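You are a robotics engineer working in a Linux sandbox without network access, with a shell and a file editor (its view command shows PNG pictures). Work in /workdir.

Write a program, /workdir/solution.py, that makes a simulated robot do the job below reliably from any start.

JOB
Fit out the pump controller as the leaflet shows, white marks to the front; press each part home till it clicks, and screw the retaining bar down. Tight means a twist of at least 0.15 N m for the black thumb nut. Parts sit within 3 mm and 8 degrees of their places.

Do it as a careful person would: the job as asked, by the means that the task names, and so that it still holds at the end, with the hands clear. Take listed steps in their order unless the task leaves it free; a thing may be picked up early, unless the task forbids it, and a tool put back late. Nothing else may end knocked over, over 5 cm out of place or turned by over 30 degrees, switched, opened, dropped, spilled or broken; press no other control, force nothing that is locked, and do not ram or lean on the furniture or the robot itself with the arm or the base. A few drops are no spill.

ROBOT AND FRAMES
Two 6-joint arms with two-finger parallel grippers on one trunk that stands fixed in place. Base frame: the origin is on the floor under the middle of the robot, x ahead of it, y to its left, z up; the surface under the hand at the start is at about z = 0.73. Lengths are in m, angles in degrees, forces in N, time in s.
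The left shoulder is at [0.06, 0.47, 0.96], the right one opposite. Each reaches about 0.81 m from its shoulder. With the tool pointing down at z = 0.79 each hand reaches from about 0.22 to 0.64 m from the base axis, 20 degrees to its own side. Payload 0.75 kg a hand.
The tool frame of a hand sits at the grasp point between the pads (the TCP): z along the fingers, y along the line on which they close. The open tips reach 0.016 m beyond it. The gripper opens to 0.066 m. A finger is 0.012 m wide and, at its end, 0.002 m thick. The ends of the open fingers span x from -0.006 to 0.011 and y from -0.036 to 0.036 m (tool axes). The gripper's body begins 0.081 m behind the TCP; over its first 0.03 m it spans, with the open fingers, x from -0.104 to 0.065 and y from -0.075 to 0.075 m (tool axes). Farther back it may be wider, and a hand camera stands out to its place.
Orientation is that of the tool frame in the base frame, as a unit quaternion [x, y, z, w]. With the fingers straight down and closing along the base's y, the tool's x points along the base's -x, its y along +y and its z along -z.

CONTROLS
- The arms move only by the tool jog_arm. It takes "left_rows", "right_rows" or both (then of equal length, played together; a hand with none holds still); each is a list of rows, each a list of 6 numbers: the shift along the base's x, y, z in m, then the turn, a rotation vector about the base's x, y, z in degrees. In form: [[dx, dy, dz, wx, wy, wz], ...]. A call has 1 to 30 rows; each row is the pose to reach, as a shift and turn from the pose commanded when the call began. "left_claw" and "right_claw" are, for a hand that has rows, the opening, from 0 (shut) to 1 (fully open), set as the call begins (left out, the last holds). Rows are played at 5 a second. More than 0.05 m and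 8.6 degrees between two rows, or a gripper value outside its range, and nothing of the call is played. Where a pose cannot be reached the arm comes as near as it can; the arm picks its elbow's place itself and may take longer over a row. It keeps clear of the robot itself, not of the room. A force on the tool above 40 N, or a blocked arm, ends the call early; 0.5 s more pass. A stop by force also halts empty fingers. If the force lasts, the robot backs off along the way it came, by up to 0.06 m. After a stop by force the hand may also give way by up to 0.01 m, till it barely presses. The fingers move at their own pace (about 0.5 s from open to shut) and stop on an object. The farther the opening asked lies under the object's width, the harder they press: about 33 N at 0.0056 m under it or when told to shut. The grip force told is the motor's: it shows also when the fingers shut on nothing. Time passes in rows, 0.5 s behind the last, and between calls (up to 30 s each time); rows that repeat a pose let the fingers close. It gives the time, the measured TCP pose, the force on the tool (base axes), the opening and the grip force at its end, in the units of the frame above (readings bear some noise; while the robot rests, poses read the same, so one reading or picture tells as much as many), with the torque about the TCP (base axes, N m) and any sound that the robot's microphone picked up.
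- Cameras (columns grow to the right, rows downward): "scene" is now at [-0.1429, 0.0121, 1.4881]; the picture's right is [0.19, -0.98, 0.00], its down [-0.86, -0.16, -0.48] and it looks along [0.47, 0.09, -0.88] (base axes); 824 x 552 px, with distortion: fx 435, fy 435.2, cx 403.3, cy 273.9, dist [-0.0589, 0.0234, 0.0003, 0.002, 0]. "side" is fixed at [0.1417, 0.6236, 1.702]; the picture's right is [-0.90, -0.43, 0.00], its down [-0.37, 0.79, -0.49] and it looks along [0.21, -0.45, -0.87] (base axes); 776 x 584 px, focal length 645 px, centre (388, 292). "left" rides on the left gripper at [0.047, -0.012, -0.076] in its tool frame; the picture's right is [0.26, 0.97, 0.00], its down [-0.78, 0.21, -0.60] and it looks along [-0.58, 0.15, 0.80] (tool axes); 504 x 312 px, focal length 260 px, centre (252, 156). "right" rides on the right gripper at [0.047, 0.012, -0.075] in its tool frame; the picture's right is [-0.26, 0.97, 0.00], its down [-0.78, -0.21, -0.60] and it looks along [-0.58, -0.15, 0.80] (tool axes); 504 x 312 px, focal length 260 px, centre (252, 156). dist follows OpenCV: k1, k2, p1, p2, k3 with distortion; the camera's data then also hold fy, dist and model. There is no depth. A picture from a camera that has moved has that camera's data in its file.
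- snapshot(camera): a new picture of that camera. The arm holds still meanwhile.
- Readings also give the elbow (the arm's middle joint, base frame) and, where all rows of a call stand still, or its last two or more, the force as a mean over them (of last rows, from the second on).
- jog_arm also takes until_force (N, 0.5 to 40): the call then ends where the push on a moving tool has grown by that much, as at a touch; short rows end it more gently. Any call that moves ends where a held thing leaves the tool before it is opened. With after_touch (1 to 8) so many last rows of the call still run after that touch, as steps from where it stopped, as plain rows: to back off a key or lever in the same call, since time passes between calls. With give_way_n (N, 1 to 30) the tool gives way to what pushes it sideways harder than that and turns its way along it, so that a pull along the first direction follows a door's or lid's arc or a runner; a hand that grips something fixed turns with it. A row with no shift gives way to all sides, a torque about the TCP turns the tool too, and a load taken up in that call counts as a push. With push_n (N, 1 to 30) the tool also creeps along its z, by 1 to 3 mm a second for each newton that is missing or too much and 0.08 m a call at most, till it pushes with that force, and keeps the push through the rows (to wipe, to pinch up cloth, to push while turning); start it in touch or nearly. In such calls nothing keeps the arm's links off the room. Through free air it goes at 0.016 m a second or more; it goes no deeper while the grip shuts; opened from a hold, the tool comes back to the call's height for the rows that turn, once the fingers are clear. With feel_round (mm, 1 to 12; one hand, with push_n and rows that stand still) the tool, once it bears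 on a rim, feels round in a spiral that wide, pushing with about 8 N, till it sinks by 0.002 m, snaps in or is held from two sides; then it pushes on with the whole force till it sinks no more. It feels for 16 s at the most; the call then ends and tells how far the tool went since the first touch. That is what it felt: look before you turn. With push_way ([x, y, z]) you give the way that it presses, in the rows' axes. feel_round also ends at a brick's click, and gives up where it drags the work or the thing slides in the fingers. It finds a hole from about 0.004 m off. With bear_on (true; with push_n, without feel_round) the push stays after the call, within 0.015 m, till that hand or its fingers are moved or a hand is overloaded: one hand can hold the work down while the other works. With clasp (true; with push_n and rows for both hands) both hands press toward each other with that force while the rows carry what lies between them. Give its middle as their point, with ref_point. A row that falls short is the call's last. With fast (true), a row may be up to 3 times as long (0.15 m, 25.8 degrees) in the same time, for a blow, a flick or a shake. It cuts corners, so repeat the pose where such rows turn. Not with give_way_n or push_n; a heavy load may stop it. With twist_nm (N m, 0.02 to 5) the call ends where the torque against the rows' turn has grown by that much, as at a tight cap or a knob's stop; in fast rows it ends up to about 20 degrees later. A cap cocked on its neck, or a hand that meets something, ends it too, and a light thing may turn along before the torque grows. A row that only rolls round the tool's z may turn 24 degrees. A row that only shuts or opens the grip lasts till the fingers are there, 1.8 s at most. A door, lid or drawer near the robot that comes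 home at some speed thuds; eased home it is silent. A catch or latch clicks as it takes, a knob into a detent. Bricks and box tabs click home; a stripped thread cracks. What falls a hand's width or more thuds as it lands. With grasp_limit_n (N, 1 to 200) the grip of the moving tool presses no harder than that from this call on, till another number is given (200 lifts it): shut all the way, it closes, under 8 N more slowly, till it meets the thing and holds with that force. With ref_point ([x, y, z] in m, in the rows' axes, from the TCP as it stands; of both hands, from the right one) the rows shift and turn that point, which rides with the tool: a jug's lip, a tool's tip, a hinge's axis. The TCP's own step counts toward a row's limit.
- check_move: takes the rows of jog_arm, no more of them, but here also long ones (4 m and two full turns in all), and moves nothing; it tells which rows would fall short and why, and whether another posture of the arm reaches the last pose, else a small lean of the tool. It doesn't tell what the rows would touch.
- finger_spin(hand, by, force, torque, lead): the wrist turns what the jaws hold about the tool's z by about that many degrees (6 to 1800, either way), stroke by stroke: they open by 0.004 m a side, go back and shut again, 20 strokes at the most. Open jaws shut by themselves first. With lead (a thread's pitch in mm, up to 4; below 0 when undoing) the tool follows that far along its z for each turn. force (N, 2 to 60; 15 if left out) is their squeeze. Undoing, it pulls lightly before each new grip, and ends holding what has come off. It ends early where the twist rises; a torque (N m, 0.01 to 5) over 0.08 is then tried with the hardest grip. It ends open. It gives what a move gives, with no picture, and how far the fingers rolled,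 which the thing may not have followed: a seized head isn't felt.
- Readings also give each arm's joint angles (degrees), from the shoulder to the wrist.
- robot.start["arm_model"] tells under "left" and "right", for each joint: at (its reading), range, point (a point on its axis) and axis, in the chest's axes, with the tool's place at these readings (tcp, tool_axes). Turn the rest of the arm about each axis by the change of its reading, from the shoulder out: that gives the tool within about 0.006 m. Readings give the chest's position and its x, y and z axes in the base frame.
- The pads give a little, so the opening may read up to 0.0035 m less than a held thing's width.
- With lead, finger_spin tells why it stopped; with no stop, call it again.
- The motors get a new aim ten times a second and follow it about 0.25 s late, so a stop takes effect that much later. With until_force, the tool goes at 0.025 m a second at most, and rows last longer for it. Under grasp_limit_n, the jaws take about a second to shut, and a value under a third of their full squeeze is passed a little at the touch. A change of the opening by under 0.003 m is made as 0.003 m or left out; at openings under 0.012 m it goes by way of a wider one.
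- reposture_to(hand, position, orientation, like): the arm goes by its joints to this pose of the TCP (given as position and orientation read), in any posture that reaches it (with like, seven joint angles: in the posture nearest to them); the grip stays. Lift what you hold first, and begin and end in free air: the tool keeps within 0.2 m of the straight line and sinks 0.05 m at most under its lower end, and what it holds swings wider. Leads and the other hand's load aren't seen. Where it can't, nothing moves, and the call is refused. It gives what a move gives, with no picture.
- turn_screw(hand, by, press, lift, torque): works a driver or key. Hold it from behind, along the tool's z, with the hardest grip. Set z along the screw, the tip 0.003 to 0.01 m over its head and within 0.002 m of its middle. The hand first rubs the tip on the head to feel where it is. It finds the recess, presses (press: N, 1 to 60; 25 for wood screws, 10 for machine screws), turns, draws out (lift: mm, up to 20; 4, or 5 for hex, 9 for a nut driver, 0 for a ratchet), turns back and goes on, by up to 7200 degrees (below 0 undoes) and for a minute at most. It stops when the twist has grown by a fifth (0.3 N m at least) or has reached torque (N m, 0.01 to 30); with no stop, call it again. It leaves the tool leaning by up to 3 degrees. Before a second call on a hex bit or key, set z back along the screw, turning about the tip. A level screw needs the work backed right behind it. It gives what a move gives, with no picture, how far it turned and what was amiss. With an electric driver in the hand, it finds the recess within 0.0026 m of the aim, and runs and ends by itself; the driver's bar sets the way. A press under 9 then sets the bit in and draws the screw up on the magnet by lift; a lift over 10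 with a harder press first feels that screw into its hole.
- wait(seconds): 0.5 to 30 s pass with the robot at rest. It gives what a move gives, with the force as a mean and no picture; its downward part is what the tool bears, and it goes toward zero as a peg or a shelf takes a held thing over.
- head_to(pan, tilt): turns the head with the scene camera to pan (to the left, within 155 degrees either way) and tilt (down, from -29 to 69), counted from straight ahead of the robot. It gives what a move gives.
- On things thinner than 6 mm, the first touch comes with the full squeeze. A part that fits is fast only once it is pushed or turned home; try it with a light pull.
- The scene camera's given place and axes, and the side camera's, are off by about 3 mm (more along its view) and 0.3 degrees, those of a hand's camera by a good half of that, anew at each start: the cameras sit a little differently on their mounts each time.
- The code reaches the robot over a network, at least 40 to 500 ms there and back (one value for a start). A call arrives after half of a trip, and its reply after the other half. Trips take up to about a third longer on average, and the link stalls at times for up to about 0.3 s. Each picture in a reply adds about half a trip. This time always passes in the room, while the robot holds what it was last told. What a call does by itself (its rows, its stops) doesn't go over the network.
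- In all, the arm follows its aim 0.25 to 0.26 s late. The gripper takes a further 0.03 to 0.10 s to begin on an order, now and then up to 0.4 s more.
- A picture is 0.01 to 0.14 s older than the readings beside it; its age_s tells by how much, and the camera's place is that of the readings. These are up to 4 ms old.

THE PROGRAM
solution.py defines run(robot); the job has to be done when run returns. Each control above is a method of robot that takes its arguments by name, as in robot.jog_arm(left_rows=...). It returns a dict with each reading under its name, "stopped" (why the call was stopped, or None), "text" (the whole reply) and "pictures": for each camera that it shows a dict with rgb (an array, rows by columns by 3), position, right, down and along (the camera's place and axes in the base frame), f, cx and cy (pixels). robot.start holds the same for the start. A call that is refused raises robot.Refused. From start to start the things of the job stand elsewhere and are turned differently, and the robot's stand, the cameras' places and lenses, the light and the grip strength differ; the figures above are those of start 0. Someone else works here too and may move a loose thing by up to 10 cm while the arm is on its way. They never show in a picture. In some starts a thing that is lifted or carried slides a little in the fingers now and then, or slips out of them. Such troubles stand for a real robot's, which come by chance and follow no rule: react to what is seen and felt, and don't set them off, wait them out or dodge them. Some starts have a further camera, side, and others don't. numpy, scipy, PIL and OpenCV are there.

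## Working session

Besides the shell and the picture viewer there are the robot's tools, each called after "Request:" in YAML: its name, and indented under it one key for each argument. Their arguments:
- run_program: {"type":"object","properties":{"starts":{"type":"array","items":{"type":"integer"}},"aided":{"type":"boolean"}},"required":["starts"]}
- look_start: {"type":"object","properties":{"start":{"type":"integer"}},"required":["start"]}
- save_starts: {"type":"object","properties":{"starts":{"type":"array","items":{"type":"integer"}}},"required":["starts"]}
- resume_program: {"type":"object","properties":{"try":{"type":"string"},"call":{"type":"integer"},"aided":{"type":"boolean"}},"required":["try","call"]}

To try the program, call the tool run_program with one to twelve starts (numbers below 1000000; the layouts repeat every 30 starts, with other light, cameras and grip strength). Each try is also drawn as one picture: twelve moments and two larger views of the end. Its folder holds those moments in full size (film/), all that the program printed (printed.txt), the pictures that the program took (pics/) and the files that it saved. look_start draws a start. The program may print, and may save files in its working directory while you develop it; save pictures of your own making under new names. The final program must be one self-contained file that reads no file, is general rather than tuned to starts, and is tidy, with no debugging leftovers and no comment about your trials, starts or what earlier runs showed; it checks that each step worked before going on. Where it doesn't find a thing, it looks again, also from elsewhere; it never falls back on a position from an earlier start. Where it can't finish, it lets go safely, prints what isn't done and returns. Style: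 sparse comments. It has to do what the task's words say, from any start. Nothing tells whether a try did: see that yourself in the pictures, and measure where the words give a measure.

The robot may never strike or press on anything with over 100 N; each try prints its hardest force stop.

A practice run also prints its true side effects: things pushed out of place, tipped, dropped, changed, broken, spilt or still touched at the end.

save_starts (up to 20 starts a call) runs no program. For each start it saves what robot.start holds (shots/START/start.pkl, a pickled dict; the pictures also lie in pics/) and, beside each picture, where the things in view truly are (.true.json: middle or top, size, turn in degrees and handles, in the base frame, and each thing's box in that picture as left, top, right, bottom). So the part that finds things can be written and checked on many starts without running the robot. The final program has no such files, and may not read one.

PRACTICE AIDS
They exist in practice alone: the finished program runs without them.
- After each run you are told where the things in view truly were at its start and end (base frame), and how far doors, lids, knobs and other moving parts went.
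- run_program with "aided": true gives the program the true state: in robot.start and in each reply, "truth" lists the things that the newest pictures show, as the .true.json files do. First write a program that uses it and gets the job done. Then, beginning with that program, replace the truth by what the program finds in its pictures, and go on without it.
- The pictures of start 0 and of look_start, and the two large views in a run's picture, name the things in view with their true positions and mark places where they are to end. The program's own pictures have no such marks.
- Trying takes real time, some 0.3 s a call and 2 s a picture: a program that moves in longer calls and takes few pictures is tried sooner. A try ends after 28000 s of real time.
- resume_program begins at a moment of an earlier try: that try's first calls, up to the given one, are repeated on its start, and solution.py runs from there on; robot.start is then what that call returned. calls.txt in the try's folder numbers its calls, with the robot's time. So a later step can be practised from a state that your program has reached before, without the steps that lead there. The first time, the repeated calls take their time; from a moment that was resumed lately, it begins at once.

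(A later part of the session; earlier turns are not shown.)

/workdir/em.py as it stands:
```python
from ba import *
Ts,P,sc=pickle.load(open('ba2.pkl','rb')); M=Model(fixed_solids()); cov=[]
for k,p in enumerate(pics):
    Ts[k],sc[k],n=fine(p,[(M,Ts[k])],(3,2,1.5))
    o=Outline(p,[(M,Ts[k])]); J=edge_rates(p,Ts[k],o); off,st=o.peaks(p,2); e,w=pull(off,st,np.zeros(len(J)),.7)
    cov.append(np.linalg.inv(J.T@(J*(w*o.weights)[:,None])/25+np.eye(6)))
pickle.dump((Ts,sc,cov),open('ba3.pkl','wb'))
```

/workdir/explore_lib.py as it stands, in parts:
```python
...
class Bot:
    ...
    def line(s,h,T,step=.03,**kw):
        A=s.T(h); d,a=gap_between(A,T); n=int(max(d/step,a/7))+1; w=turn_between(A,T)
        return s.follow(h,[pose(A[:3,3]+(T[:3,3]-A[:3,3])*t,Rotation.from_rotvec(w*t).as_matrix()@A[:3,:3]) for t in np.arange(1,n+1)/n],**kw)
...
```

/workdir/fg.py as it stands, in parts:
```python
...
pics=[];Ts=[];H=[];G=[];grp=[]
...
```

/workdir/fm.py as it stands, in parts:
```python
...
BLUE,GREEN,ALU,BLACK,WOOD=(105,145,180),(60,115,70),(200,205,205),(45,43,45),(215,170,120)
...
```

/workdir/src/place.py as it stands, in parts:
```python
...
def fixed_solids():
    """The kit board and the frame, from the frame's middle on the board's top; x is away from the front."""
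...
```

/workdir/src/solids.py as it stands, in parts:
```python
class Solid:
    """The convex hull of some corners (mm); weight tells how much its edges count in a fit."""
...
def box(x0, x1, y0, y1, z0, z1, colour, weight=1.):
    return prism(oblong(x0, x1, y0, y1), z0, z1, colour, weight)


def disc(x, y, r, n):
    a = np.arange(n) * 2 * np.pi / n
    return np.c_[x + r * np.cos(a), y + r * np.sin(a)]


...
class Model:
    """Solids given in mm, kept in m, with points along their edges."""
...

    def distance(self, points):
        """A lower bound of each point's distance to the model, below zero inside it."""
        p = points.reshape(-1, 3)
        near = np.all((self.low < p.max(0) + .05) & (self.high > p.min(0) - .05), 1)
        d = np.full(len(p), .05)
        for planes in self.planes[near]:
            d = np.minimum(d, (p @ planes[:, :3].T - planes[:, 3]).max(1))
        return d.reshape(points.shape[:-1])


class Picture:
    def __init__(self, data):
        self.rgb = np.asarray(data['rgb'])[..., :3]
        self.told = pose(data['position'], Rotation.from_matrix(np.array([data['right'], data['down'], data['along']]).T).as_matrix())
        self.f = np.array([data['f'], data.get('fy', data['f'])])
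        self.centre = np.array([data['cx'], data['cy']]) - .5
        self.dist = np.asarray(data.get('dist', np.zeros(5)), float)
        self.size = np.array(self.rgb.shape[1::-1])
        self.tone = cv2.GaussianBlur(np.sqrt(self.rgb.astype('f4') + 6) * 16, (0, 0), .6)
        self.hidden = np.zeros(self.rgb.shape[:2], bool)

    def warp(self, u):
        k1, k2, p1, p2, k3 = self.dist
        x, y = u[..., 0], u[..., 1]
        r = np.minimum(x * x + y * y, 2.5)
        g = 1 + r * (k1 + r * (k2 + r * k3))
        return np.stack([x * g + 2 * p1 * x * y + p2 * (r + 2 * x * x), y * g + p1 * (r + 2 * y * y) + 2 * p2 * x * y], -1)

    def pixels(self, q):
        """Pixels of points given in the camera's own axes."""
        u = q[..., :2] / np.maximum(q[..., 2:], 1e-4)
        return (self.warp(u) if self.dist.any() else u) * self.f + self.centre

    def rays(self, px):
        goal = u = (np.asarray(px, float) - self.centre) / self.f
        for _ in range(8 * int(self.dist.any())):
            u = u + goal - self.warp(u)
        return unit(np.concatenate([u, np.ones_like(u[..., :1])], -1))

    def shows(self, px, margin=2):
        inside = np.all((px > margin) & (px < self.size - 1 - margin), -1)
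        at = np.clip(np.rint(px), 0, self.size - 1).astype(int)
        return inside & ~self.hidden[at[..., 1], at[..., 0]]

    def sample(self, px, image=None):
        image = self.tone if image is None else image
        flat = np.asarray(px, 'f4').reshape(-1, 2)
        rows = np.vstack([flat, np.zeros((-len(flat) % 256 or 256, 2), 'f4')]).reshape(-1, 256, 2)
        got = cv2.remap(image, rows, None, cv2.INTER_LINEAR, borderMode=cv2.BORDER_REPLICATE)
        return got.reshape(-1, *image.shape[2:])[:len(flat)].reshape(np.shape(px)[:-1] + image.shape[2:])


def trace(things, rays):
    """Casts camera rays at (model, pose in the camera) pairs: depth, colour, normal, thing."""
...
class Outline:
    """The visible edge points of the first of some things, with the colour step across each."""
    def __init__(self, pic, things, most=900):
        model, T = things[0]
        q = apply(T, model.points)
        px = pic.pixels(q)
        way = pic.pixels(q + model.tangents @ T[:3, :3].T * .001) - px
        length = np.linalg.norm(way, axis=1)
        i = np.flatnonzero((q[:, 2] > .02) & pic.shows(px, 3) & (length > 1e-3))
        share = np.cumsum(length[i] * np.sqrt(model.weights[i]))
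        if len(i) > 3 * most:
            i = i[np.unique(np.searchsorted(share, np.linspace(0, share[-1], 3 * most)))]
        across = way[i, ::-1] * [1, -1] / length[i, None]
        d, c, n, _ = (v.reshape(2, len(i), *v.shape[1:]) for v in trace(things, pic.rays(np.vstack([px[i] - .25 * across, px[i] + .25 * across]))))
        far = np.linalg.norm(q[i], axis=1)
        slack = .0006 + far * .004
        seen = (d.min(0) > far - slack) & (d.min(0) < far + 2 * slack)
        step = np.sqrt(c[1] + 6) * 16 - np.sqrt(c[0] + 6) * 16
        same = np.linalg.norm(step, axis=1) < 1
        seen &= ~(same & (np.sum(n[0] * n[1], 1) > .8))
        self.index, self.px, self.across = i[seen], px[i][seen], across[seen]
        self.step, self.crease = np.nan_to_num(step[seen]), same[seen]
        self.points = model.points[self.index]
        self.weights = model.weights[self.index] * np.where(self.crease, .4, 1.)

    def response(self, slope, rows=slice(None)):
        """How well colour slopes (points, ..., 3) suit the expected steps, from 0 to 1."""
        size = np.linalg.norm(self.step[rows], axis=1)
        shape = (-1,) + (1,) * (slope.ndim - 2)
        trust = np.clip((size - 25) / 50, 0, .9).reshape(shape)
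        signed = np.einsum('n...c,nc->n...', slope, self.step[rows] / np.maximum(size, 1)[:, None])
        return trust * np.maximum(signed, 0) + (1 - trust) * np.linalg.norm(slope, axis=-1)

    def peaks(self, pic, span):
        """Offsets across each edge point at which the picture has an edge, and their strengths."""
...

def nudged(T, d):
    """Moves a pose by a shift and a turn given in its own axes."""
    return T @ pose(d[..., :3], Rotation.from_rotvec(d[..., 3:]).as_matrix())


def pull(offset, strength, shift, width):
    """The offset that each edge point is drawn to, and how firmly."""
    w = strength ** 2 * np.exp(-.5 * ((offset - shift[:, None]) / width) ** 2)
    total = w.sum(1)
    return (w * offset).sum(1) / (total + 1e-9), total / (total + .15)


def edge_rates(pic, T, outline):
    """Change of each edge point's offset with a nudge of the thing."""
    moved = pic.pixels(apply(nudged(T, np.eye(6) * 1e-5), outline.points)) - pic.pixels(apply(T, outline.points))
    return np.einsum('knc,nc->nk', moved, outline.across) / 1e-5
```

View /workdir/v/a.png

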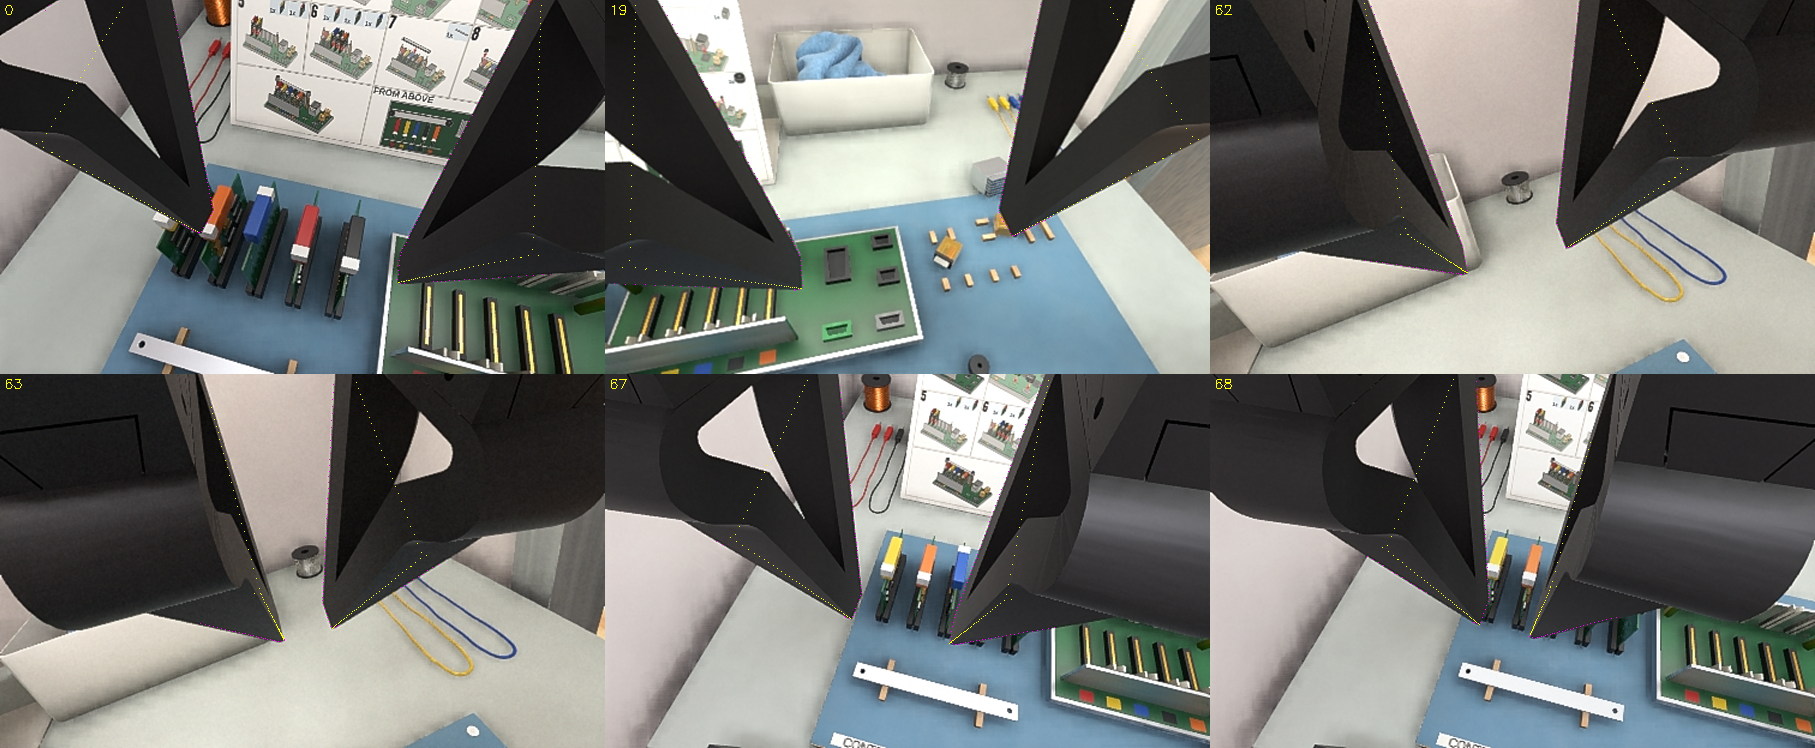

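```bash
cd /workdir && mkdir -p old && cp -r src old/src0 && mv ba.py ba2.py em.py em2.py fg.py fg2.py fm.py o2.py lib0.py t_kin.py ba*.pkl old/ && cat > src/kin.py <<'E'
import numpy as np
import cv2
from scipy.spatial import ConvexHull
from scipy.spatial.transform import Rotation

X, Y, Z = np.eye(3)
HANDS = ('left', 'right')
MM, DEG = .001, np.pi / 180
rng = np.random.default_rng(1)


class Trouble(Exception):
    """A step did not work."""


# Poses are 4 x 4 matrices, twists a shift and a rotation vector; most helpers also take stacks of them.

def norm(v):
    return np.linalg.norm(v, axis=-1)


def unit(v):
    return np.asarray(v, float) / norm(v)[..., None]


def skew(v):
    return np.cross(np.eye(3), np.asarray(v, float)[..., None, :])


def pose(p=(0, 0, 0), R=np.eye(3)):
    p, R = np.asarray(p, float), np.asarray(R, float)
    T = np.zeros(np.broadcast_shapes(p.shape[:-1], R.shape[:-2]) + (4, 4))
    T[..., :3, :3], T[..., :3, 3], T[..., 3, 3] = R, p, 1
    return T


def screw(twist):
    twist = np.asarray(twist, float)
    W, a = skew(twist[..., 3:]), norm(twist[..., 3:])[..., None, None] + 1e-5
    b, c = (1 - np.cos(a)) / a ** 2, (a - np.sin(a)) / a ** 3
    return pose(((np.eye(3) + b * W + c * W @ W) @ twist[..., :3, None])[..., 0], np.eye(3) + np.sin(a) / a * W + b * W @ W)


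def unscrew(T):
    w = Rotation.from_matrix(T[:3, :3]).as_rotvec()
    return np.r_[np.linalg.solve(screw(np.c_[np.eye(3), [w] * 3])[:, :3, 3].T, T[:3, 3]), w]


def rot(axis, deg):
    W, a = skew(unit(axis)), np.radians(deg)[..., None, None]
    return np.eye(3) + np.sin(a) * W + (1 - np.cos(a)) * W @ W


def inv(M):
    return np.linalg.inv(M)


def apply(T, points):
    points = np.asarray(points, float)
    return points @ np.swapaxes(T[..., :3, :3], -1, -2) + (T[..., None, :3, 3] if points.ndim > 1 else T[..., :3, 3])


def shifted(T, d):
    return pose(T[..., :3, 3] + d, T[..., :3, :3])


def adjoint(T):
    R = T[:3, :3]
    return np.block([[R, skew(T[:3, 3]) @ R], [np.zeros((3, 3)), R]])


def carried(T, spread):
    """A covariance of twists in T's own axes, in the axes that T is given in."""
    return adjoint(T) @ spread @ adjoint(T).T


def doubt(shift, turn):
    """The covariance of a twist from its deviations in mm and degrees."""
    return np.diag(np.r_[np.ones(3) * shift * MM, np.ones(3) * turn * DEG] ** 2)


def turn_between(A, B):
    return Rotation.from_matrix(B[..., :3, :3] @ np.swapaxes(A[..., :3, :3], -1, -2)).as_rotvec()


def gap_between(A, B):
    """Distance in mm and angle in degrees."""
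    return norm(B[..., :3, 3] - A[..., :3, 3]) / MM, norm(turn_between(A, B)) / DEG


def between(A, B, share):
    turned = screw(np.multiply.outer(share, np.r_[0, 0, 0, turn_between(A, B)]))[..., :3, :3] @ A[:3, :3]
    return pose(A[:3, 3] + np.multiply.outer(share, B[:3, 3] - A[:3, 3]), turned)


def grid(*axes):
    return [a.ravel() for a in np.meshgrid(*axes, indexing='ij')]


DOWN = np.diag([-1., 1, -1])
SHOULDER = {'left': np.array([.06, .47, .96]), 'right': np.array([.06, -.47, .96])}
SIGN = {'left': np.array([-1, 1, 1, -1, 1, -1]), 'right': np.ones(6)}
UPPER, FORE, HAND, CRANK = .3059, .3, .2, 11.31
LOWEST, HIGHEST = np.array([[-150, -98, 26, -168, 10, -168], [150, 66, 172, 168, 120, 168]]) * DEG
FLANGE = np.array([[0., 0, 1], [0, 1, 0], [-1, 0, 0]])


def chain(hand, q):
    """Joint points, joint axes and tool pose in the base frame."""
    d = np.moveaxis(q, -1, 0) / DEG
    R1 = rot(Z, d[0])
    elbow = SHOULDER[hand] + R1 @ rot(Y, d[1] + CRANK) @ Z * UPPER
    R3 = R1 @ rot(Y, d[1] + d[2] - 90)
    wrist = elbow + R3 @ X * FORE
    R5 = R3 @ rot(X, d[3]) @ rot(Y, d[4])
    points = np.stack(np.broadcast_arrays(SHOULDER[hand], SHOULDER[hand], elbow, wrist, wrist, wrist), -2)
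    axes = np.stack([R1 @ Z, R1 @ Y, R1 @ Y, R3 @ X, R5 @ Y, R5 @ X], -2)
    return points, axes, pose(wrist + R5 @ X * HAND, R5 @ rot(X, d[5]) @ FLANGE)


def solve(hand, T):
    """Joint angles for a tool pose in the base frame; out of reach, the elbow is stretched."""
    w = T[..., :3, 3] - HAND * T[..., :3, 2] - SHOULDER[hand]
    yaw = np.arctan2(w[..., 1], w[..., 0])
    bend = np.arccos(np.clip((norm(w) ** 2 - UPPER ** 2 - FORE ** 2) / (2 * UPPER * FORE), -1, 1))
    lean = np.arctan2(norm(w[..., :2]), w[..., 2]) - np.arctan2(FORE * np.sin(bend), UPPER + FORE * np.cos(bend))
    M = np.swapaxes(rot(Z, yaw / DEG) @ rot(Y, (lean + bend) / DEG - 90), -1, -2) @ T[..., :3, :3] @ FLANGE.T
    return np.stack([yaw, lean - CRANK * DEG, bend + CRANK * DEG, np.arctan2(M[..., 1, 0], -M[..., 2, 0]),
                     np.arccos(np.clip(M[..., 0, 0], -1, 1)), np.arctan2(M[..., 0, 1], M[..., 0, 2])], -1)


def jacobian(hand, q):
    points, axes, T = chain(hand, q)
    return np.vstack([np.cross(axes, T[:3, 3] - points).T, axes.T])
E
python - <<'E'
import re
s=open('/workdir/src/solids.py').read()
a=s.index('    def distance(self, points):'); b=s.index('class Picture:')
s=s[:a]+'''    def distance(self, points, within):
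        """A lower bound of each point's distance to the model, below zero inside it."""
        p = points.reshape(-1, 3)
        d = np.full(len(p), within)
        x, y, z = np.ascontiguousarray(p.T)
        for k in np.flatnonzero(np.all((self.low < p.max(0) + within) & (self.high > p.min(0) - within), 1)):
            low, high = self.low[k] - within, self.high[k] + within
            i = np.flatnonzero((z < high[2]) & (y > low[1]) & (y < high[1]) & (x > low[0]) & (x < high[0]))
            d[i] = np.minimum(d[i], (self.planes[k, :, :3] @ p[i].T - self.planes[k, :, 3:]).max(0))
        return d.reshape(points.shape[:-1])

    def skin(self, spacing):
        """Points about this far apart (mm) on the model's surface."""
        points = [self.corners]
        for s in self.solids:
            for a, b, c in s.corners[ConvexHull(s.corners).simplices]:
                n = int(max(norm(a - b), norm(b - c), norm(c - a)) / spacing * 2) + 1
                u, v = grid(np.arange(n + 1), np.arange(n + 1))
                points.append((a + np.outer(u, b - a) / n + np.outer(v, c - a) / n)[u + v <= n] * MM)
        points = np.vstack(points)
        points = points[self.distance(points, MM) > -.1 * MM]
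        outermost = points[np.argsort(-norm(points - points.mean(0)))]
        return outermost[np.unique(np.floor(outermost / (spacing * MM)), axis=0, return_index=True)[1]]


'''+s[b:]
a=s.index('def nudged(T, d):')
s=s[:a]+'''def pull(offset, strength, shift, width):
    """The offset that each edge point is drawn to, and how firmly."""
    w = strength ** 2 * np.exp(-.5 * ((offset - shift[:, None]) / width) ** 2)
    total = w.sum(1)
    return (w * offset).sum(1) / (total + 1e-9), total / (total + .15)


def edge_rates(pic, T, outline):
    """Change of each edge point's offset with a twist of the thing."""
    moved = pic.pixels(apply(T @ screw(np.eye(6) * 1e-5), outline.points)) - pic.pixels(apply(T, outline.points))
    return np.einsum('knc,nc->nk', moved, outline.across) / 1e-5


def search(pic, things, spread, keep=1):
    """Poses of the first thing, within a covariance, at which its edges roughly suit the picture."""
    T = things[0][1]
    edges = Outline(pic, things, most=110)
    if len(edges.px) < 12:
        return [T]
    root = np.linalg.cholesky(spread)
    J = edge_rates(pic, T, edges) @ root
    sizes, ways = np.linalg.eigh(J.T @ J / len(J))
    sizes = np.sqrt(np.maximum(sizes, 1e-6))
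    best, reach = np.zeros((1, 6)), np.full(6, 1.2)
    for blur in (4, 2.4, 1.4)[int(np.sum(sizes.max() < np.array([8, 3]))):]:
        count = int(np.clip(np.prod(1 + 2 * reach * sizes / blur) * 4, 200, 14000 if len(best) == 1 else 3000))
        u = np.repeat(best, count // len(best), 0)
        u = np.vstack([best, u + rng.normal(size=u.shape) * reach * np.clip(sizes / blur * 2, .3, 1)])
        score = []
        for some in np.array_split(u, len(u) // 1000 + 1):
            px = pic.pixels(apply(T @ screw(some @ (root @ ways).T), edges.points)).transpose(1, 0, 2)
            step = edges.across[:, None] * blur
            r = edges.response(pic.sample(px + step, pic.blurred(blur)) - pic.sample(px - step, pic.blurred(blur)))
            score.append(edges.weights @ np.where(pic.shows(px), r / (r + 25), .15) / edges.weights.sum())
        score, chosen = np.concatenate(score) - .002 * norm(u) ** 2, []
        for _ in range(keep if blur < 2 else 3 * keep):
            chosen.append(u[score.argmax()])
            score[norm((u - chosen[-1]) * sizes) < 1.5 * blur] -= 1
        best, reach = np.array(chosen), np.minimum(reach, blur / sizes * .7)
    return list(T @ screw(best @ (root @ ways).T))


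class Fit:
    """A thing's pose in a camera, drawn to the picture's edges from `start` and held by a guess and its covariance."""

    def __init__(self, pic, things, spread, start=None, spans=(4, 2.5, 2), edges_of=Outline):
        model, guess = things[0]
        self.pose, self.score, self.length, self.knowledge = guess if start is None else start, 0, 0, np.zeros((6, 6))
        for span in spans:
            edges = edges_of(pic, [(model, self.pose)] + things[1:])
            if len(edges.px) < 12:
                self.score = 0
                break
            offset, strength = edges.peaks(pic, span)
            J, away, d = edge_rates(pic, self.pose, edges), unscrew(inv(guess) @ self.pose), np.zeros(6)
            self.length = len(np.unique(np.rint(edges.px / 4), axis=0)) * 3
            weights = edges.weights * min(self.length / 5, 150) / len(J)
            for width in np.geomspace(span / 1.5, max(.7, span / 4), 5):
                drawn, firm = pull(offset, strength, J @ d, width)
                self.knowledge, push = J.T @ (J * (firm * weights)[:, None]), J.T @ (firm * weights * drawn)
                d = np.linalg.solve(self.knowledge + inv(spread), push - np.linalg.solve(spread, away))
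            self.pose = self.pose @ screw(d)
            self.score = pull(offset, strength, J @ d, .7)[1] @ weights / weights.sum()
        away = unscrew(inv(guess) @ self.pose)
        self.surprise = away @ np.linalg.solve(spread, away)
        self.noise = inv(self.knowledge + inv(doubt(100, 30)))
        self.measured = self.pose @ screw(self.noise @ np.linalg.solve(spread, away))


def best_fit(pic, things, spread, keep=2):
    fits = [Fit(pic, things, spread, start) for start in search(pic, things, spread, keep) + [None]]
    return max(fits, key=lambda f: f.score - .002 * f.surprise)
'''
s=s.replace('''        self.hidden = np.zeros(self.rgb.shape[:2], bool)
''','''        self.hidden = np.zeros(self.rgb.shape[:2], bool)
        self.blurs = {}

    def blurred(self, width):
        if width not in self.blurs:
            self.blurs[width] = cv2.GaussianBlur(self.tone, (0, 0), width)
        return self.blurs[width]

    def cover(self, model, T, margin):
        """The pixels that a model takes up, widened by a margin."""
        mask = np.zeros(self.rgb.shape[:2], 'u1')
        for s in model.solids:
            px = np.clip(self.pixels(apply(T, s.corners * MM)), -2e4, 2e4)
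            cv2.fillConvexPoly(mask, cv2.convexHull(np.rint(px * 16).astype('i4')), 1, shift=4)
        return cv2.dilate(mask, cv2.getStructuringElement(cv2.MORPH_ELLIPSE, (2 * margin + 1,) * 2)) > 0
''')
s=s.replace("np.linalg.norm(way, axis=1)","norm(way)").replace("np.linalg.norm(q[i], axis=1)","norm(q[i])").replace("np.linalg.norm(step, axis=1)","norm(step)").replace("np.linalg.norm(self.step[rows], axis=1)","norm(self.step)").replace("self.step[rows]","self.step").replace(", rows=slice(None)","").replace("np.linalg.norm(slope, axis=-1)","norm(slope)")
open('/workdir/src/solids.py','w').write(s)
E
cat > src/arm.py <<'E'


def finger_model(gap):
    blade = [(x, y, 15.15) for x in (-1.07, 8.74) for y in (-.19, 1.54)] + [(25, 4.1, -42), (20.7, 25, -42), (-25.9, 6.54, -55), (-25.9, 20, -55)]
    root = [(x, y, z) for x, z in disc(24.6, -46.8, 5, 8) for y in (6.1, 25.3)] + [(x, y, -78) for x in (17.5, -10) for y in (4.5, 22.5)]
    return Model([Solid([(x, side * (gap / MM / 2 + y), z) for x, y, z in corners], BLACK, weight)
                  for side in (-1, 1) for corners, weight in ((blade, 1), (root, 0))])


class FingerOutline(Outline):
    """The fingers are darker than whatever lies behind them."""

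    def __init__(self, pic, things):
        super().__init__(pic, things)
        self.step[:] = np.where(np.isfinite(trace(things, pic.rays(self.px + self.across))[0]), -80, 80)[:, None]
        self.weights = self.weights * ~self.crease


OPEN = .066
FINGER = Model(finger_model(0).solids[2:]).skin(7)
FINGER = np.vstack([FINGER[FINGER[:, 2] < .008], np.c_[tuple(grid([-2, 2, 6, 10], [0, 2.5], [9, 13, 16]))] * MM])
PALM = Model([box(-22, 22, -75, 75, -105, -81, BLACK), box(-104, -22, -23, 23, -132, -94, BLACK), box(22, 65, -22, 22, -100, -72, BLACK)]).skin(16)


class Room:
    """Things to keep clear of, as (model, pose) pairs."""

    def __init__(self, things):
        self.things = things

    def clearance(self, points, within=.02):
        """The least distance of each set of points from the things."""
        least = np.full(points.shape[:-2], within)
        low, high = points.reshape(-1, 3).min(0) - within, points.reshape(-1, 3).max(0) + within
        for model, T in self.things:
            corners = apply(T, model.corners)
            if np.all(corners.min(0) < high) and np.all(corners.max(0) > low):
                least = np.minimum(least, model.distance(apply(inv(T), points), within).min(-1))
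        return least


class Sense:
    """Learns where an arm truly is, on the board, from pictures taken with its camera."""
    OFFSET = (np.array([2, 2, 2, 3.5, 3, 3.5]) * DEG) ** 2
    LOCAL = (np.array([.1, .15, .15, .25, .25, .25]) * DEG) ** 2
    PLAY = (np.array([.03, .04, .04, .08, .08, .08]) * DEG) ** 2
    STAND, MOUNT = doubt(5, .1), doubt(.4, .2)

    def __init__(self, hand, base, mount):
        self.hand, self.told_base, self.told_mount = hand, base, mount
        self.base, self.mount = base, mount
        self.seen, self.pulls, self.stand_error, self.mount_error = [], np.zeros((0, 6)), np.zeros(6), np.zeros(6)

    def likeness(self, q):
        """The covariance of each joint's error at q with that at the postures seen."""
        known = np.reshape([s[0] for s in self.seen], (-1, 6))
        apart = norm((q[..., None, :] - known) / (np.array([25, 20, 25, 40, 30, 70]) * DEG))[..., None]
        return self.OFFSET + self.LOCAL * (1 + 1.7 * apart) * np.exp(-1.7 * apart)

    def error(self, q):
        return (self.likeness(q) * self.pulls).sum(-2) if len(self.pulls) else np.zeros(q.shape)

    def tool(self, q):
        return self.base @ chain(self.hand, q + self.error(q))[2]

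    def joints(self, T):
        true = solve(self.hand, inv(self.base) @ T)
        return true - self.error(true - self.pulls.sum(0) * self.OFFSET)

    def rates(self, q):
        points, axes, T = chain(self.hand, q + self.error(q))
        return adjoint(self.base) @ np.vstack([np.cross(points, axes).T, axes.T]), adjoint(self.base @ T @ self.mount)

    def kinship(self, S, A, likeness):
        return (np.einsum('aj,nj,nbj->anb', S, likeness, self.S) + np.einsum('aj,nbj->anb', A @ self.MOUNT, self.A) + self.STAND[:, None]).reshape(6, -1)

    def spread(self, q):
        """The covariance of the camera's pose, as a twist in the board's axes."""
        S, A = self.rates(q)
        spread = S * (self.OFFSET + self.LOCAL + self.PLAY) @ S.T + A @ self.MOUNT @ A.T + self.STAND
        if self.seen:
            k = self.kinship(S, A, self.likeness(q))
            spread = spread - k @ np.linalg.solve(self.gram, k.T)
        return (spread + spread.T) / 2

    def learn(self, q, camera, noise):
        self.pulls = np.vstack([self.pulls, np.zeros(6)])
        self.seen.append((q, camera, noise))
        if len(self.seen) > 70:
            oldest = int(np.argmin([min(norm(a[0] - b[0]) for b in self.seen[i + 1:]) for i, a in enumerate(self.seen[:-1])]))
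            self.pulls[-1] = self.pulls[oldest]
            self.pulls = np.delete(self.pulls, oldest, 0)
            del self.seen[oldest]
        for _ in range(3 if len(self.seen) < 5 else 1):
            self.S, self.A = map(np.array, zip(*(self.rates(s[0]) for s in self.seen)))
            self.gram, misses = np.vstack([self.kinship(S, A, self.likeness(s[0])) for S, A, s in zip(self.S, self.A, self.seen)]), []
            for i, ((at, place, noise), S, A) in enumerate(zip(self.seen, self.S, self.A)):
                self.gram[6 * i:6 * i + 6, 6 * i:6 * i + 6] += noise + S * self.PLAY @ S.T
                misses.append(unscrew(place @ inv(self.tool(at) @ self.mount)) + S @ self.error(at) + A @ self.mount_error + self.stand_error)
            pulls = np.linalg.solve(self.gram, np.ravel(misses)).reshape(-1, 6)
            self.pulls = np.einsum('naj,na->nj', self.S, pulls)
            self.stand_error, self.mount_error = self.STAND @ pulls.sum(0), self.MOUNT @ np.einsum('naj,na->j', self.A, pulls)
            self.base, self.mount = screw(self.stand_error) @ self.told_base, self.told_mount @ screw(self.mount_error)


class Arm:
    """Moves one arm to true poses on the board, making up for the friction in its joints."""

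    def __init__(self, robot, hand):
        self.robot, self.hand = robot, hand
        self.read(robot.start)
        self.aim = self.q.copy()
        self.lag = np.outer([-1, 1], [.33, .5, .5, .2, .2, .2]) * DEG
        self.load = np.zeros((0, 3))
        pic = Picture(robot.start['pictures'][hand])
        self.told_mount = inv(chain(hand, self.q)[2]) @ pic.told
        fit = Fit(pic, [(finger_model(self.gap), inv(self.told_mount))], doubt(1.5, .1), spans=(12, 8, 5, 3, 2), edges_of=FingerOutline)
        self.sense = Sense(hand, pose(), inv(fit.pose))

    def read(self, reply):
        self.reply, told = reply, {key[len(self.hand) + 1:]: value for key, value in reply.items() if key.startswith(self.hand)}
        self.gap, self.grip, self.force, self.torque = told['finger_gap'], told['grip_force'], np.array(told['force']), np.array(told['ft_torque'])
        q = np.delete(told['joint angles'], 2) * DEG * SIGN[self.hand]
        T, read = chain(self.hand, q)[2], pose(told['position'], Rotation.from_quat(told['orientation']).as_matrix())
        weights = 1 / np.r_[[.1 * MM] * 3, [.07 * DEG] * 3, [.04 * DEG] * 6]
        miss = np.r_[(read - T)[:3, 3], turn_between(T, read), np.zeros(6)]
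        self.q = q + np.linalg.lstsq(np.vstack([jacobian(self.hand, q), np.eye(6)]) * weights[:, None], miss * weights, rcond=None)[0]

    @property
    def tool(self):
        return self.sense.tool(self.q)

    def slack(self, T):
        """How far (degrees) the joints stay inside their ranges at these poses."""
        true = solve(self.hand, inv(self.sense.base) @ T)
        q = true - self.sense.pulls.sum(0) * self.sense.OFFSET
        return np.minimum(np.minimum(q - LOWEST, HIGHEST - q).min(-1), true[..., 2] - LOWEST[2]) / DEG

    def clearance(self, T, room, gap=None, load=(), within=.02):
        """The least distance of hand, forearm and load from the room at these tool poses."""
        finger = FINGER + Y * (self.gap if gap is None else gap) / 2
        points = np.vstack([finger, finger * [1, -1, 1], PALM, np.reshape(load, (-1, 3))])
        joints = apply(self.sense.base, chain(self.hand, solve(self.hand, inv(self.sense.base) @ T))[0])
        forearm = joints[..., 3:4, :] + np.linspace(0, 1, 7)[:, None] * (joints[..., 2:3, :] - joints[..., 3:4, :])
        links = np.concatenate([apply(T, np.outer([-.13, -.165], Z)), forearm], -2)
        return np.minimum(room.clearance(apply(T, points), within), room.clearance(links, within + .042) - .042)

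    def play(self, aims, **options):
        """Sends joint aims as rows; tells why the arm stopped, if it did."""
        for first in range(0, len(aims), 30):
            some = np.array(aims[first:first + 30])
            A, T = chain(self.hand, self.aim)[2], chain(self.hand, some)[2]
            rows = np.c_[(T - A)[:, :3, 3], turn_between(A, T) / DEG].round(6).tolist()
            self.read(self.robot.jog_arm(**{self.hand + '_rows': rows}, **options))
            self.aim = some[-1]
            if self.reply['stopped']:
                self.aim = self.q.copy()
                return self.reply['stopped']

    def spaced(self, way, step, turn):
        """Postures along a way of postures, no farther apart than step (mm) and turn (degrees)."""
        share = np.linspace(0, len(way) - 1, 30 * len(way))
        fine = np.stack([np.interp(share, np.arange(len(way)), joint) for joint in np.transpose(way)], -1)
        T = chain(self.hand, fine)[2]
        shift, angle = gap_between(T[:-1], T[1:])
        length = np.r_[0, np.cumsum(np.maximum(np.maximum(shift / step, angle / turn), np.abs(np.diff(fine, axis=0)).max(1) / DEG / turn / 1.3))]
        return np.stack([np.interp(np.linspace(0, length[-1], int(length[-1]) + 2), length, joint) for joint in fine.T], -1)

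    def follow(self, way, step=35, turn=7, rest=1, **options):
        """Goes along a way of postures, aiming past each by the joints' lag."""
        way = self.spaced([self.q] + list(way), step, turn)
        lag, aims, sides, gone = self.aim - self.q, [], np.zeros(6), np.zeros(6)
        for change, q in zip(np.diff(way, axis=0), way[1:]):
            gone = np.where(change * gone > 0, gone, 0) + change
            sides = np.sign(gone) * (np.abs(gone) > .012 * DEG)
            lag = np.where(sides > 0, self.lag[1], np.where(sides < 0, self.lag[0], np.clip(lag, *(.8 * self.lag + .2 * self.lag.mean(0)))))
            aims.append(q + lag)
        stopped = self.play(list(self.spaced([self.aim, aims[0]], 45, 8)[1:]) + aims[1:] + aims[-1:] * rest, **options)
        if not stopped:
            moved = (self.q - way[0]) * sides > .02 * DEG
            for side, sign in enumerate((-1, 1)):
                felt = np.clip((self.aim - self.q) * sign, -.5 * DEG, 1.5 * DEG) * sign
                self.lag[side] += np.where(sides == sign, np.where(moved, .7, 1) * (felt - self.lag[side]), 0) * (np.abs(gone) < 8 * DEG)
        return stopped

    def settle(self, T, shift=.4, turn=.2, tries=5):
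        for _ in range(tries):
            off = gap_between(self.tool, T)
            if off[0] < shift and off[1] < turn:
                break
            self.follow([self.sense.joints(T)], step=8, turn=3)
        return gap_between(self.tool, T)[0]

    def glide(self, T, step=8, turn=4, **options):
        """Moves the tool in a straight line."""
        shift, angle = gap_between(self.tool, T)
        return self.follow(self.sense.joints(between(self.tool, T, np.linspace(0, 1, int(shift / 10 + angle / 5) + 2)[1:])), step, turn, **options)

    def route(self, T, room):
        """A way of postures to T that keeps clear of the room."""
        ends = np.array([self.q, self.sense.joints(T)])
        poses = self.sense.tool(ends)
        room_at_ends = self.clearance(poses, room, load=self.load)

        def passable(way):
            at = self.sense.tool(self.spaced(way, 12, 4))
            gone = np.array([gap_between(at, end)[0] for end in poses]) * MM
            needed = np.minimum((room_at_ends[:, None] - 1.5 * MM + .15 * gone).min(0), .014)
            return np.all(self.clearance(at, room, load=self.load) >= needed) and self.slack(at).min() > min(self.slack(poses).min(), 0) - 3

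        def raised(q, height):
            T = shifted(self.sense.tool(q), Z * height)
            return self.sense.joints(T) if self.slack(T) > 0 else q - np.array([0, 2.5, -1, 0, 1.5, 0]) * height

        ways = [[ends[0], raised(ends[0], a), raised(ends[1], b), ends[1]] for a, b in sorted(zip(*grid(*[[0, .03, .07, .12, .18]] * 2)), key=sum)]
        for _ in range(150):
            lifted = [raised(q, height) for q, height in zip(ends, rng.uniform(0, .1, 2))]
            via = np.clip(raised(ends.mean(0), .1) + rng.normal(size=6) * np.array([15, 15, 15, 20, 20, 30]) * DEG, LOWEST, HIGHEST)
            ways.append([ends[0], lifted[0], via, lifted[1], ends[1]])
        for way in ways:
            if passable(way):
                return way[1:]
        raise Trouble('no free way for the %s arm' % self.hand)

    def travel(self, T, room, **options):
        if self.follow(self.route(T, room), **options):
            raise Trouble('the %s arm was stopped on its way' % self.hand)

    def claw(self, gap, **options):
        self.play([self.aim], **{self.hand + '_claw': float(np.clip(gap / OPEN, 0, 1))}, **options)

    def snap(self):
        """A picture with the camera's pose on the board, as far as it is known; the fingers are masked."""
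        pic = Picture(self.robot.snapshot(camera=self.hand)['pictures'][self.hand])
        self.q = solve(self.hand, pic.told @ inv(self.told_mount))
        pic.hidden = pic.cover(finger_model(self.gap), inv(self.sense.mount), 4)
        pic.place, pic.spread = self.tool @ self.sense.mount, self.sense.spread(self.q)
        return pic
E
cat > devlib.py <<'E'
import pickle,sys,time,os
MODS=open('/workdir/src/ORDER').read().split()
for f in MODS: exec(compile(open(f'/workdir/src/{f}.py').read(),f'/workdir/src/{f}.py','exec'))
def overlay(pic,things_list,sc=2,flip=True,tag='',crop=None):
    im=cv2.resize(np.ascontiguousarray(pic.rgb[...,::-1]),None,fx=sc,fy=sc,interpolation=cv2.INTER_CUBIC)
    for k,things in enumerate(things_list):
        o=Outline(pic,things,most=4000)
        for p,c in zip(o.px,o.crease):
            u=np.rint((p+.5)*sc-.5).astype(int); im[u[1],u[0]]=[(255,0,255),(0,0,255),(255,255,0)][k%3] if not c else (0,255,255)
    if crop is not None:
        c,w=crop; im=cv2.getRectSubPix(im,(w,w),tuple(float(v) for v in np.rint((np.array(c)+.5)*sc)-.5))
    if flip: im=im[::-1,::-1].copy()
    cv2.putText(im,tag,(4,14),0,0.45,(0,255,255),1)
    return im
def sheet(ims,cols,out='/workdir/v/a.png'):
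    h=max(i.shape[0] for i in ims); w=max(i.shape[1] for i in ims)
    ims=[cv2.copyMakeBorder(i,0,h-i.shape[0],0,w-i.shape[1],0) for i in ims]
    while len(ims)%cols: ims.append(np.zeros_like(ims[0]))
    cv2.imwrite(out,np.vstack([np.hstack(ims[k:k+cols]) for k in range(0,len(ims),cols)]))
np.set_printoptions(suppress=True,linewidth=200,precision=3)
E
echo "kin solids place arm" > src/ORDER
python - <<'E'
import pickle
d=pickle.load(open('/workdir/shots/0/start.pkl','rb'))
print({k:v for k,v in d['pictures']['left'].items() if k!='rgb'})
print({k:v for k,v in d['pictures']['scene'].items() if k!='rgb'})
print(d.keys())
E
cat > t.py <<'E'
from devlib import *
print(len(FINGER),len(PALM))
D=pickle.load(open('runs/004_start9/pics.pkl','rb'))
class R:
    start=pickle.load(open('shots/9/start.pkl','rb'))
    def snapshot(s,camera): return {'pictures':{camera:s.next}}
r=R(); M=Model(fixed_solids())
for h in HANDS:
    a=Arm(r,h); print(h,(inv(a.told_mount)@a.sense.mount)[:3,3]*1000)
    a.sense=Sense(h,pose([-.392,0,-.74]),a.sense.mount)
    for k,d in enumerate(D):
        if d['cam']!=h: continue
        t=time.time(); a.read(d['read']); q0=a.q; r.next=d; p=a.snap()
        f=best_fit(p,[(M,inv(p.place))],p.spread); t1=time.time()-t
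        C=inv(f.pose)
        if f.score>.4: a.sense.learn(a.q,inv(f.measured),f.noise)
        print(k,'score %.2f len %d surprise %.1f'%(f.score,f.length,f.surprise),np.round(gap_between(C@inv(a.sense.mount),p.place@inv(a.sense.mount)),2),'t %.2f %.2f'%(t1,time.time()-t),((a.q-q0)/DEG).round(2),(a.sense.error(a.q)/DEG).round(1))
E
python t.py
```

```text
{'position': array([0.2957, 0.331 , 1.1044]), 'right': array([-0.2546,  0.967 ,  0.0076]), 'down': array([0.7834, 0.2016, 0.5879]), 'along': array([ 0.5669,  0.1557, -0.8089]), 'f': 260.5, 'cx': 252.0, 'cy': 156.0, 'age_s': 0.017}
{'position': array([-0.1429,  0.0121,  1.4881]), 'right': array([ 0.1853, -0.9827,  0.    ]), 'down': array([-0.8611, -0.1624, -0.4818]), 'along': array([ 0.4735,  0.0893, -0.8763]), 'f': 435.0, 'cx': 403.3, 'cy': 273.9, 'fy': 435.2, 'dist': array([-0.0589,  0.0234,  0.0003,  0.002 ,  0.    ]), 'model': 'radial', 'age_s': 0.039}
dict_keys(['stopped', 'text', 'time', 'left_position', 'left_orientation', 'left_force', 'left_ft_torque', 'left_finger_gap', 'left_grip_force', 'left_joint angles', 'left_elbow', 'right_position', 'right_orientation', 'right_force', 'right_ft_torque', 'right_finger_gap', 'right_grip_force', 'right_joint angles', 'right_elbow', 'chest position', 'chest axes', 'head pan, tilt', 'pictures', 'arm_model'])
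243 188
left [0.564 0.968 2.606]
1 score 0.69 len 2454 surprise 2.0 [6.17 4.48] t 0.79 0.79 [-0.16 -0.    0.04  0.24 -0.12 -0.12] [-0.1 -0.4  0.6 -1.6 -1.6  3.5]
2 score 0.63 len 3021 surprise 1.5 [2.   0.61] t 0.34 0.35 [-0.03 -0.07  0.19 -0.08 -0.14 -0.09] [ 0.3 -0.4  0.3 -1.6 -1.9  3.8]
3 score 0.62 len 2982 surprise 0.3 [0.75 0.15] t 0.31 0.32 [-0.02 -0.03  0.16 -0.02 -0.17 -0.03] [ 0.3 -0.5  0.3 -1.7 -1.8  3.8]
4 score 0.61 len 2985 surprise 1.0 [2.09 0.4 ] t 0.32 0.34 [-0.08 -0.12  0.23 -0.22 -0.11  0.02] [ 0.5 -0.2  0.1 -1.6 -2.1  4. ]
5 score 0.64 len 2574 surprise 0.7 [1.11 0.06] t 0.32 0.33 [ 0.01 -0.07  0.26  0.08 -0.22  0.  ] [ 0.4 -0.   0.  -1.7 -2.1  3.9]
6 score 0.57 len 3048 surprise 0.4 [0.66 0.17] t 0.32 0.33 [-0.07 -0.07  0.14 -0.03 -0.14 -0.04] [ 0.5 -0.1 -0.  -1.6 -2.   4. ]
7 score 0.62 len 2964 surprise 0.2 [0.4 0.1] t 0.34 0.34 [-0.05  0.01  0.14  0.01 -0.26 -0.09] [ 0.4 -0.1  0.  -1.7 -2.   3.9]
8 score 0.59 len 3315 surprise 0.1 [0.36 0.08] t 0.32 0.33 [-0.02 -0.01  0.02 -0.11 -0.09  0.01] [ 0.4 -0.1  0.1 -1.7 -2.   3.9]
9 score 0.59 len 3213 surprise 0.3 [0.65 0.11] t 0.33 0.35 [ 0.18 -0.04  0.18 -0.18 -0.2   0.02] [ 0.4 -0.   0.  -1.8 -2.   3.9]
10 score 0.58 len 2619 surprise 0.3 [0.6  0.08] t 0.32 0.33 [-0.01 -0.08  0.14  0.06 -0.11 -0.15] [ 0.4  0.  -0.  -1.7 -2.1  3.9]
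11 score 0.59 len 3132 surprise 0.0 [0.15 0.03] t 0.32 0.34 [-0.04 -0.09  0.11  0.08 -0.14 -0.08] [ 0.4  0.  -0.  -1.7 -2.1  3.9]
12 score 0.64 len 2772 surprise 0.2 [0.6  0.06] t 0.33 0.34 [-0.04 -0.    0.02  0.31 -0.04 -0.26] [ 0.4  0.   0.  -1.7 -2.   3.9]
13 score 0.49 len 1602 surprise 0.7 [1.02 0.09] t 0.31 0.33 [-0.06 -0.03  0.21 -0.13 -0.2   0.12] [ 0.5 -0.  -0.1 -1.6 -2.1  3.9]
14 score 0.48 len 1935 surprise 0.2 [0.39 0.05] t 0.36 0.38 [-0.14 -0.18  0.1   0.29 -0.13 -0.33] [ 0.5  0.  -0.1 -1.6 -2.   3.9]
15 score 0.52 len 2370 surprise 0.1 [0.22 0.05] t 0.34 0.35 [-0.09 -0.09  0.19  0.02 -0.14 -0.1 ] [ 0.4  0.1 -0.1 -1.7 -2.1  3.9]
16 score 0.61 len 786 surprise 0.3 [0.42 0.14] t 0.12 0.14 [-0.15 -0.11  0.16  0.06 -0.17 -0.2 ] [ 0.4  0.  -0.1 -1.6 -2.   4. ]
17 score 0.48 len 318 surprise 1.4 [1.3  0.21] t 0.08 0.10 [-0.23 -0.11  0.19  0.19 -0.22  0.03] [ 0.4  0.  -0.2 -1.9 -2.   4. ]
18 score 0.45 len 1137 surprise 0.2 [0.31 0.13] t 0.19 0.21 [ 0.08 -0.08  0.15 -0.28 -0.3  -0.07] [ 0.4  0.1 -0.1 -1.7 -2.   4. ]
19 score 0.57 len 402 surprise 0.1 [0.28 0.05] t 0.09 0.11 [-0.05 -0.09  0.18  0.09 -0.15  0.15] [ 0.4  0.1 -0.1 -1.7 -2.   4. ]
20 score 0.40 len 321 surprise 14.3 [2.96 0.49] t 0.09 0.09 [-0.   -0.09  0.11  0.09 -0.11 -0.15] [ 0.4  0.1 -0.1 -1.7 -2.1  4. ]
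21 score 0.40 len 918 surprise 0.1 [0.3  0.06] t 0.33 0.33 [-0.07 -0.04  0.09  0.05 -0.12 -0.07] [ 0.4  0.1 -0.1 -1.7 -2.1  4. ]
22 score 0.60 len 2037 surprise 0.4 [0.7  0.18] t 0.34 0.36 [-0.05  0.06  0.15  0.03 -0.32 -0.06] [ 0.4  0.2 -0.1 -1.8 -2.   3.9]
23 score 0.48 len 1914 surprise 0.6 [0.47 0.17] t 0.28 0.30 [-0.13 -0.07  0.03 -0.03 -0.11 -0.14] [ 0.5  0.2 -0.1 -1.8 -2.   3.9]
24 score 0.69 len 999 surprise 0.3 [0.6  0.13] t 0.13 0.15 [-0.1   0.02 -0.03  0.12  0.03 -0.11] [ 0.4  0.2 -0.1 -1.8 -2.   4. ]
25 score 0.33 len 363 surprise 0.4 [0.57 0.14] t 0.07 0.07 [-0.15 -0.13  0.1  -0.01 -0.07 -0.15] [ 0.5  0.2 -0.1 -1.7 -2.   4. ]
26 score 0.34 len 264 surprise 0.1 [0.25 0.06] t 0.07 0.07 [-0.09  0.09 -0.06  0.01 -0.03 -0.06] [ 0.5  0.2 -0.1 -1.7 -2.   4. ]
27 score 0.42 len 375 surprise 0.3 [0.59 0.12] t 0.09 0.12 [-0.05 -0.16  0.14 -0.03 -0.11 -0.05] [ 0.5  0.2 -0.1 -1.7 -2.   4. ]
right [-0.343  0.377  2.27 ]
28 score 0.67 len 2532 surprise 5.5 [6.91 8.83] t 0.81 0.82 [-0.03 -0.13  0.23 -0.16 -0.17  0.06] [ 2.2  0.7 -0.7 -6.5  0.3 -0.8]
29 score 0.72 len 1746 surprise 0.7 [1.86 0.36] t 0.33 0.34 [-0.15  0.02  0.05  0.22  0.12 -0.14] [ 1.9  0.8 -0.9 -6.3  0.2 -1.1]
30 score 0.65 len 3255 surprise 0.9 [1.91 0.48] t 0.35 0.36 [ 0.03  0.09  0.16 -0.09 -0.13  0.11] [ 1.8  1.  -0.7 -6.2  0.4 -1.4]
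31 score 0.67 len 2943 surprise 1.4 [0.63 0.14] t 0.34 0.36 [-0.01 -0.12  0.23 -0.11 -0.    0.12] [ 1.8  1.1 -1.  -6.3  0.4 -1.3]
32 score 0.67 len 2838 surprise 1.7 [0.89 0.12] t 0.33 0.34 [-0.17 -0.24  0.21 -0.15 -0.07 -0.04] [ 1.8  0.9 -0.7 -6.1  0.4 -1.4]
33 score 0.66 len 2670 surprise 1.0 [0.7  0.14] t 0.32 0.33 [ 0.    0.04  0.12  0.06 -0.12 -0.  ] [ 1.7  0.9 -0.8 -6.3  0.4 -1.3]
34 score 0.65 len 2958 surprise 0.5 [0.57 0.11] t 0.34 0.35 [-0.   -0.16  0.11 -0.13  0.01  0.03] [ 1.8  0.7 -0.6 -6.2  0.4 -1.4]
35 score 0.64 len 1896 surprise 0.6 [0.17 0.13] t 0.29 0.30 [-0.03  0.03 -0.02  0.02  0.02  0.04] [ 1.8  0.8 -0.7 -6.2  0.4 -1.3]
36 score 0.65 len 2370 surprise 1.7 [1.12 0.42] t 0.32 0.33 [-0.1  -0.05  0.08  0.08 -0.18 -0.05] [ 1.7  0.7 -0.7 -6.   0.4 -1.7]
37 score 0.71 len 2247 surprise 1.1 [1.47 0.3 ] t 0.37 0.38 [ 0.   -0.18  0.17  0.03 -0.19 -0.17] [ 1.7  0.6 -0.7 -6.   0.4 -1.6]
38 score 0.71 len 2220 surprise 0.6 [0.4  0.14] t 0.32 0.33 [-0.01 -0.   -0.1  -0.05  0.13  0.07] [ 1.7  0.5 -0.7 -6.1  0.3 -1.7]
39 score 0.72 len 2298 surprise 0.3 [0.34 0.1 ] t 0.30 0.31 [-0.   -0.08  0.13 -0.1   0.01  0.03] [ 1.7  0.7 -0.6 -6.1  0.3 -1.5]
40 score 0.65 len 2901 surprise 0.5 [0.74 0.1 ] t 0.33 0.34 [-0.08 -0.05  0.15  0.08 -0.17 -0.1 ] [ 1.7  0.6 -0.6 -6.   0.3 -1.6]
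41 score 0.63 len 2832 surprise 0.7 [0.45 0.08] t 0.33 0.34 [-0.02 -0.16  0.48  0.33 -0.54 -0.27] [ 1.7  0.6 -0.6 -6.1  0.4 -1.5]
42 score 0.64 len 3069 surprise 0.2 [0.28 0.04] t 0.34 0.36 [ 0.   -0.12  0.21 -0.02 -0.07  0.08] [ 1.8  0.6 -0.5 -6.1  0.4 -1.5]
43 score 0.61 len 2892 surprise 0.1 [0.33 0.06] t 0.36 0.38 [-0.1  -0.06  0.19  0.12 -0.13 -0.19] [ 1.8  0.5 -0.6 -6.1  0.3 -1.6]
44 score 0.70 len 2115 surprise 0.4 [0.58 0.09] t 0.36 0.38 [-0.03 -0.05  0.16  0.02 -0.07  0.07] [ 1.8  0.5 -0.5 -6.   0.3 -1.6]
45 score 0.69 len 2796 surprise 0.6 [1.17 0.24] t 0.38 0.41 [-0.06 -0.32  0.74 -0.14 -0.62  0.04] [ 1.8  0.6 -0.6 -5.9  0.5 -1.6]
46 score 0.57 len 1176 surprise 0.3 [0.37 0.14] t 0.16 0.19 [-0.12 -0.   -0.01  0.   -0.21 -0.07] [ 1.8  0.5 -0.6 -6.1  0.4 -1.6]
47 score 0.53 len 816 surprise 0.3 [0.5  0.04] t 0.12 0.15 [-0.13  0.13 -0.13 -0.02  0.1  -0.02] [ 1.8  0.6 -0.7 -6.   0.4 -1.6]
48 score 0.62 len 1293 surprise 1.1 [0.72 0.13] t 0.17 0.19 [-0.05 -0.16  0.27 -0.21 -0.17 -0.06] [ 1.8  0.7 -0.6 -6.1  0.5 -1.4]
49 score 0.66 len 1839 surprise 0.6 [0.63 0.09] t 0.28 0.30 [ 0.01 -0.12  0.21 -0.16 -0.15  0.19] [ 1.7  0.6 -0.6 -6.1  0.5 -1.5]
50 score 0.63 len 1398 surprise 0.6 [0.65 0.03] t 0.16 0.19 [-0.02 -0.1   0.19 -0.2  -0.12  0.12] [ 1.8  0.6 -0.7 -6.   0.5 -1.6]
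51 score 0.64 len 1371 surprise 1.6 [1.65 0.32] t 0.19 0.21 [-0.1   0.1   0.21 -0.69 -0.03  0.43] [ 1.7  0.6 -0.5 -6.   0.7 -1.5]
52 score 0.54 len 1050 surprise 0.8 [0.76 0.28] t 0.14 0.17 [-0.12  0.06  0.04  0.06 -0.25 -0.14] [ 1.8  0.5 -0.7 -6.1  0.4 -1.7]
53 score 0.50 len 1104 surprise 0.1 [0.14 0.02] t 0.14 0.17 [-0.13 -0.03  0.01  0.02 -0.11 -0.09] [ 1.8  0.5 -0.7 -6.1  0.4 -1.7]
54 score 0.58 len 903 surprise 0.2 [0.15 0.11] t 0.15 0.18 [ 0.05 -0.14  0.2  -0.13 -0.05  0.06] [ 1.8  0.5 -0.6 -6.1  0.5 -1.5]
```

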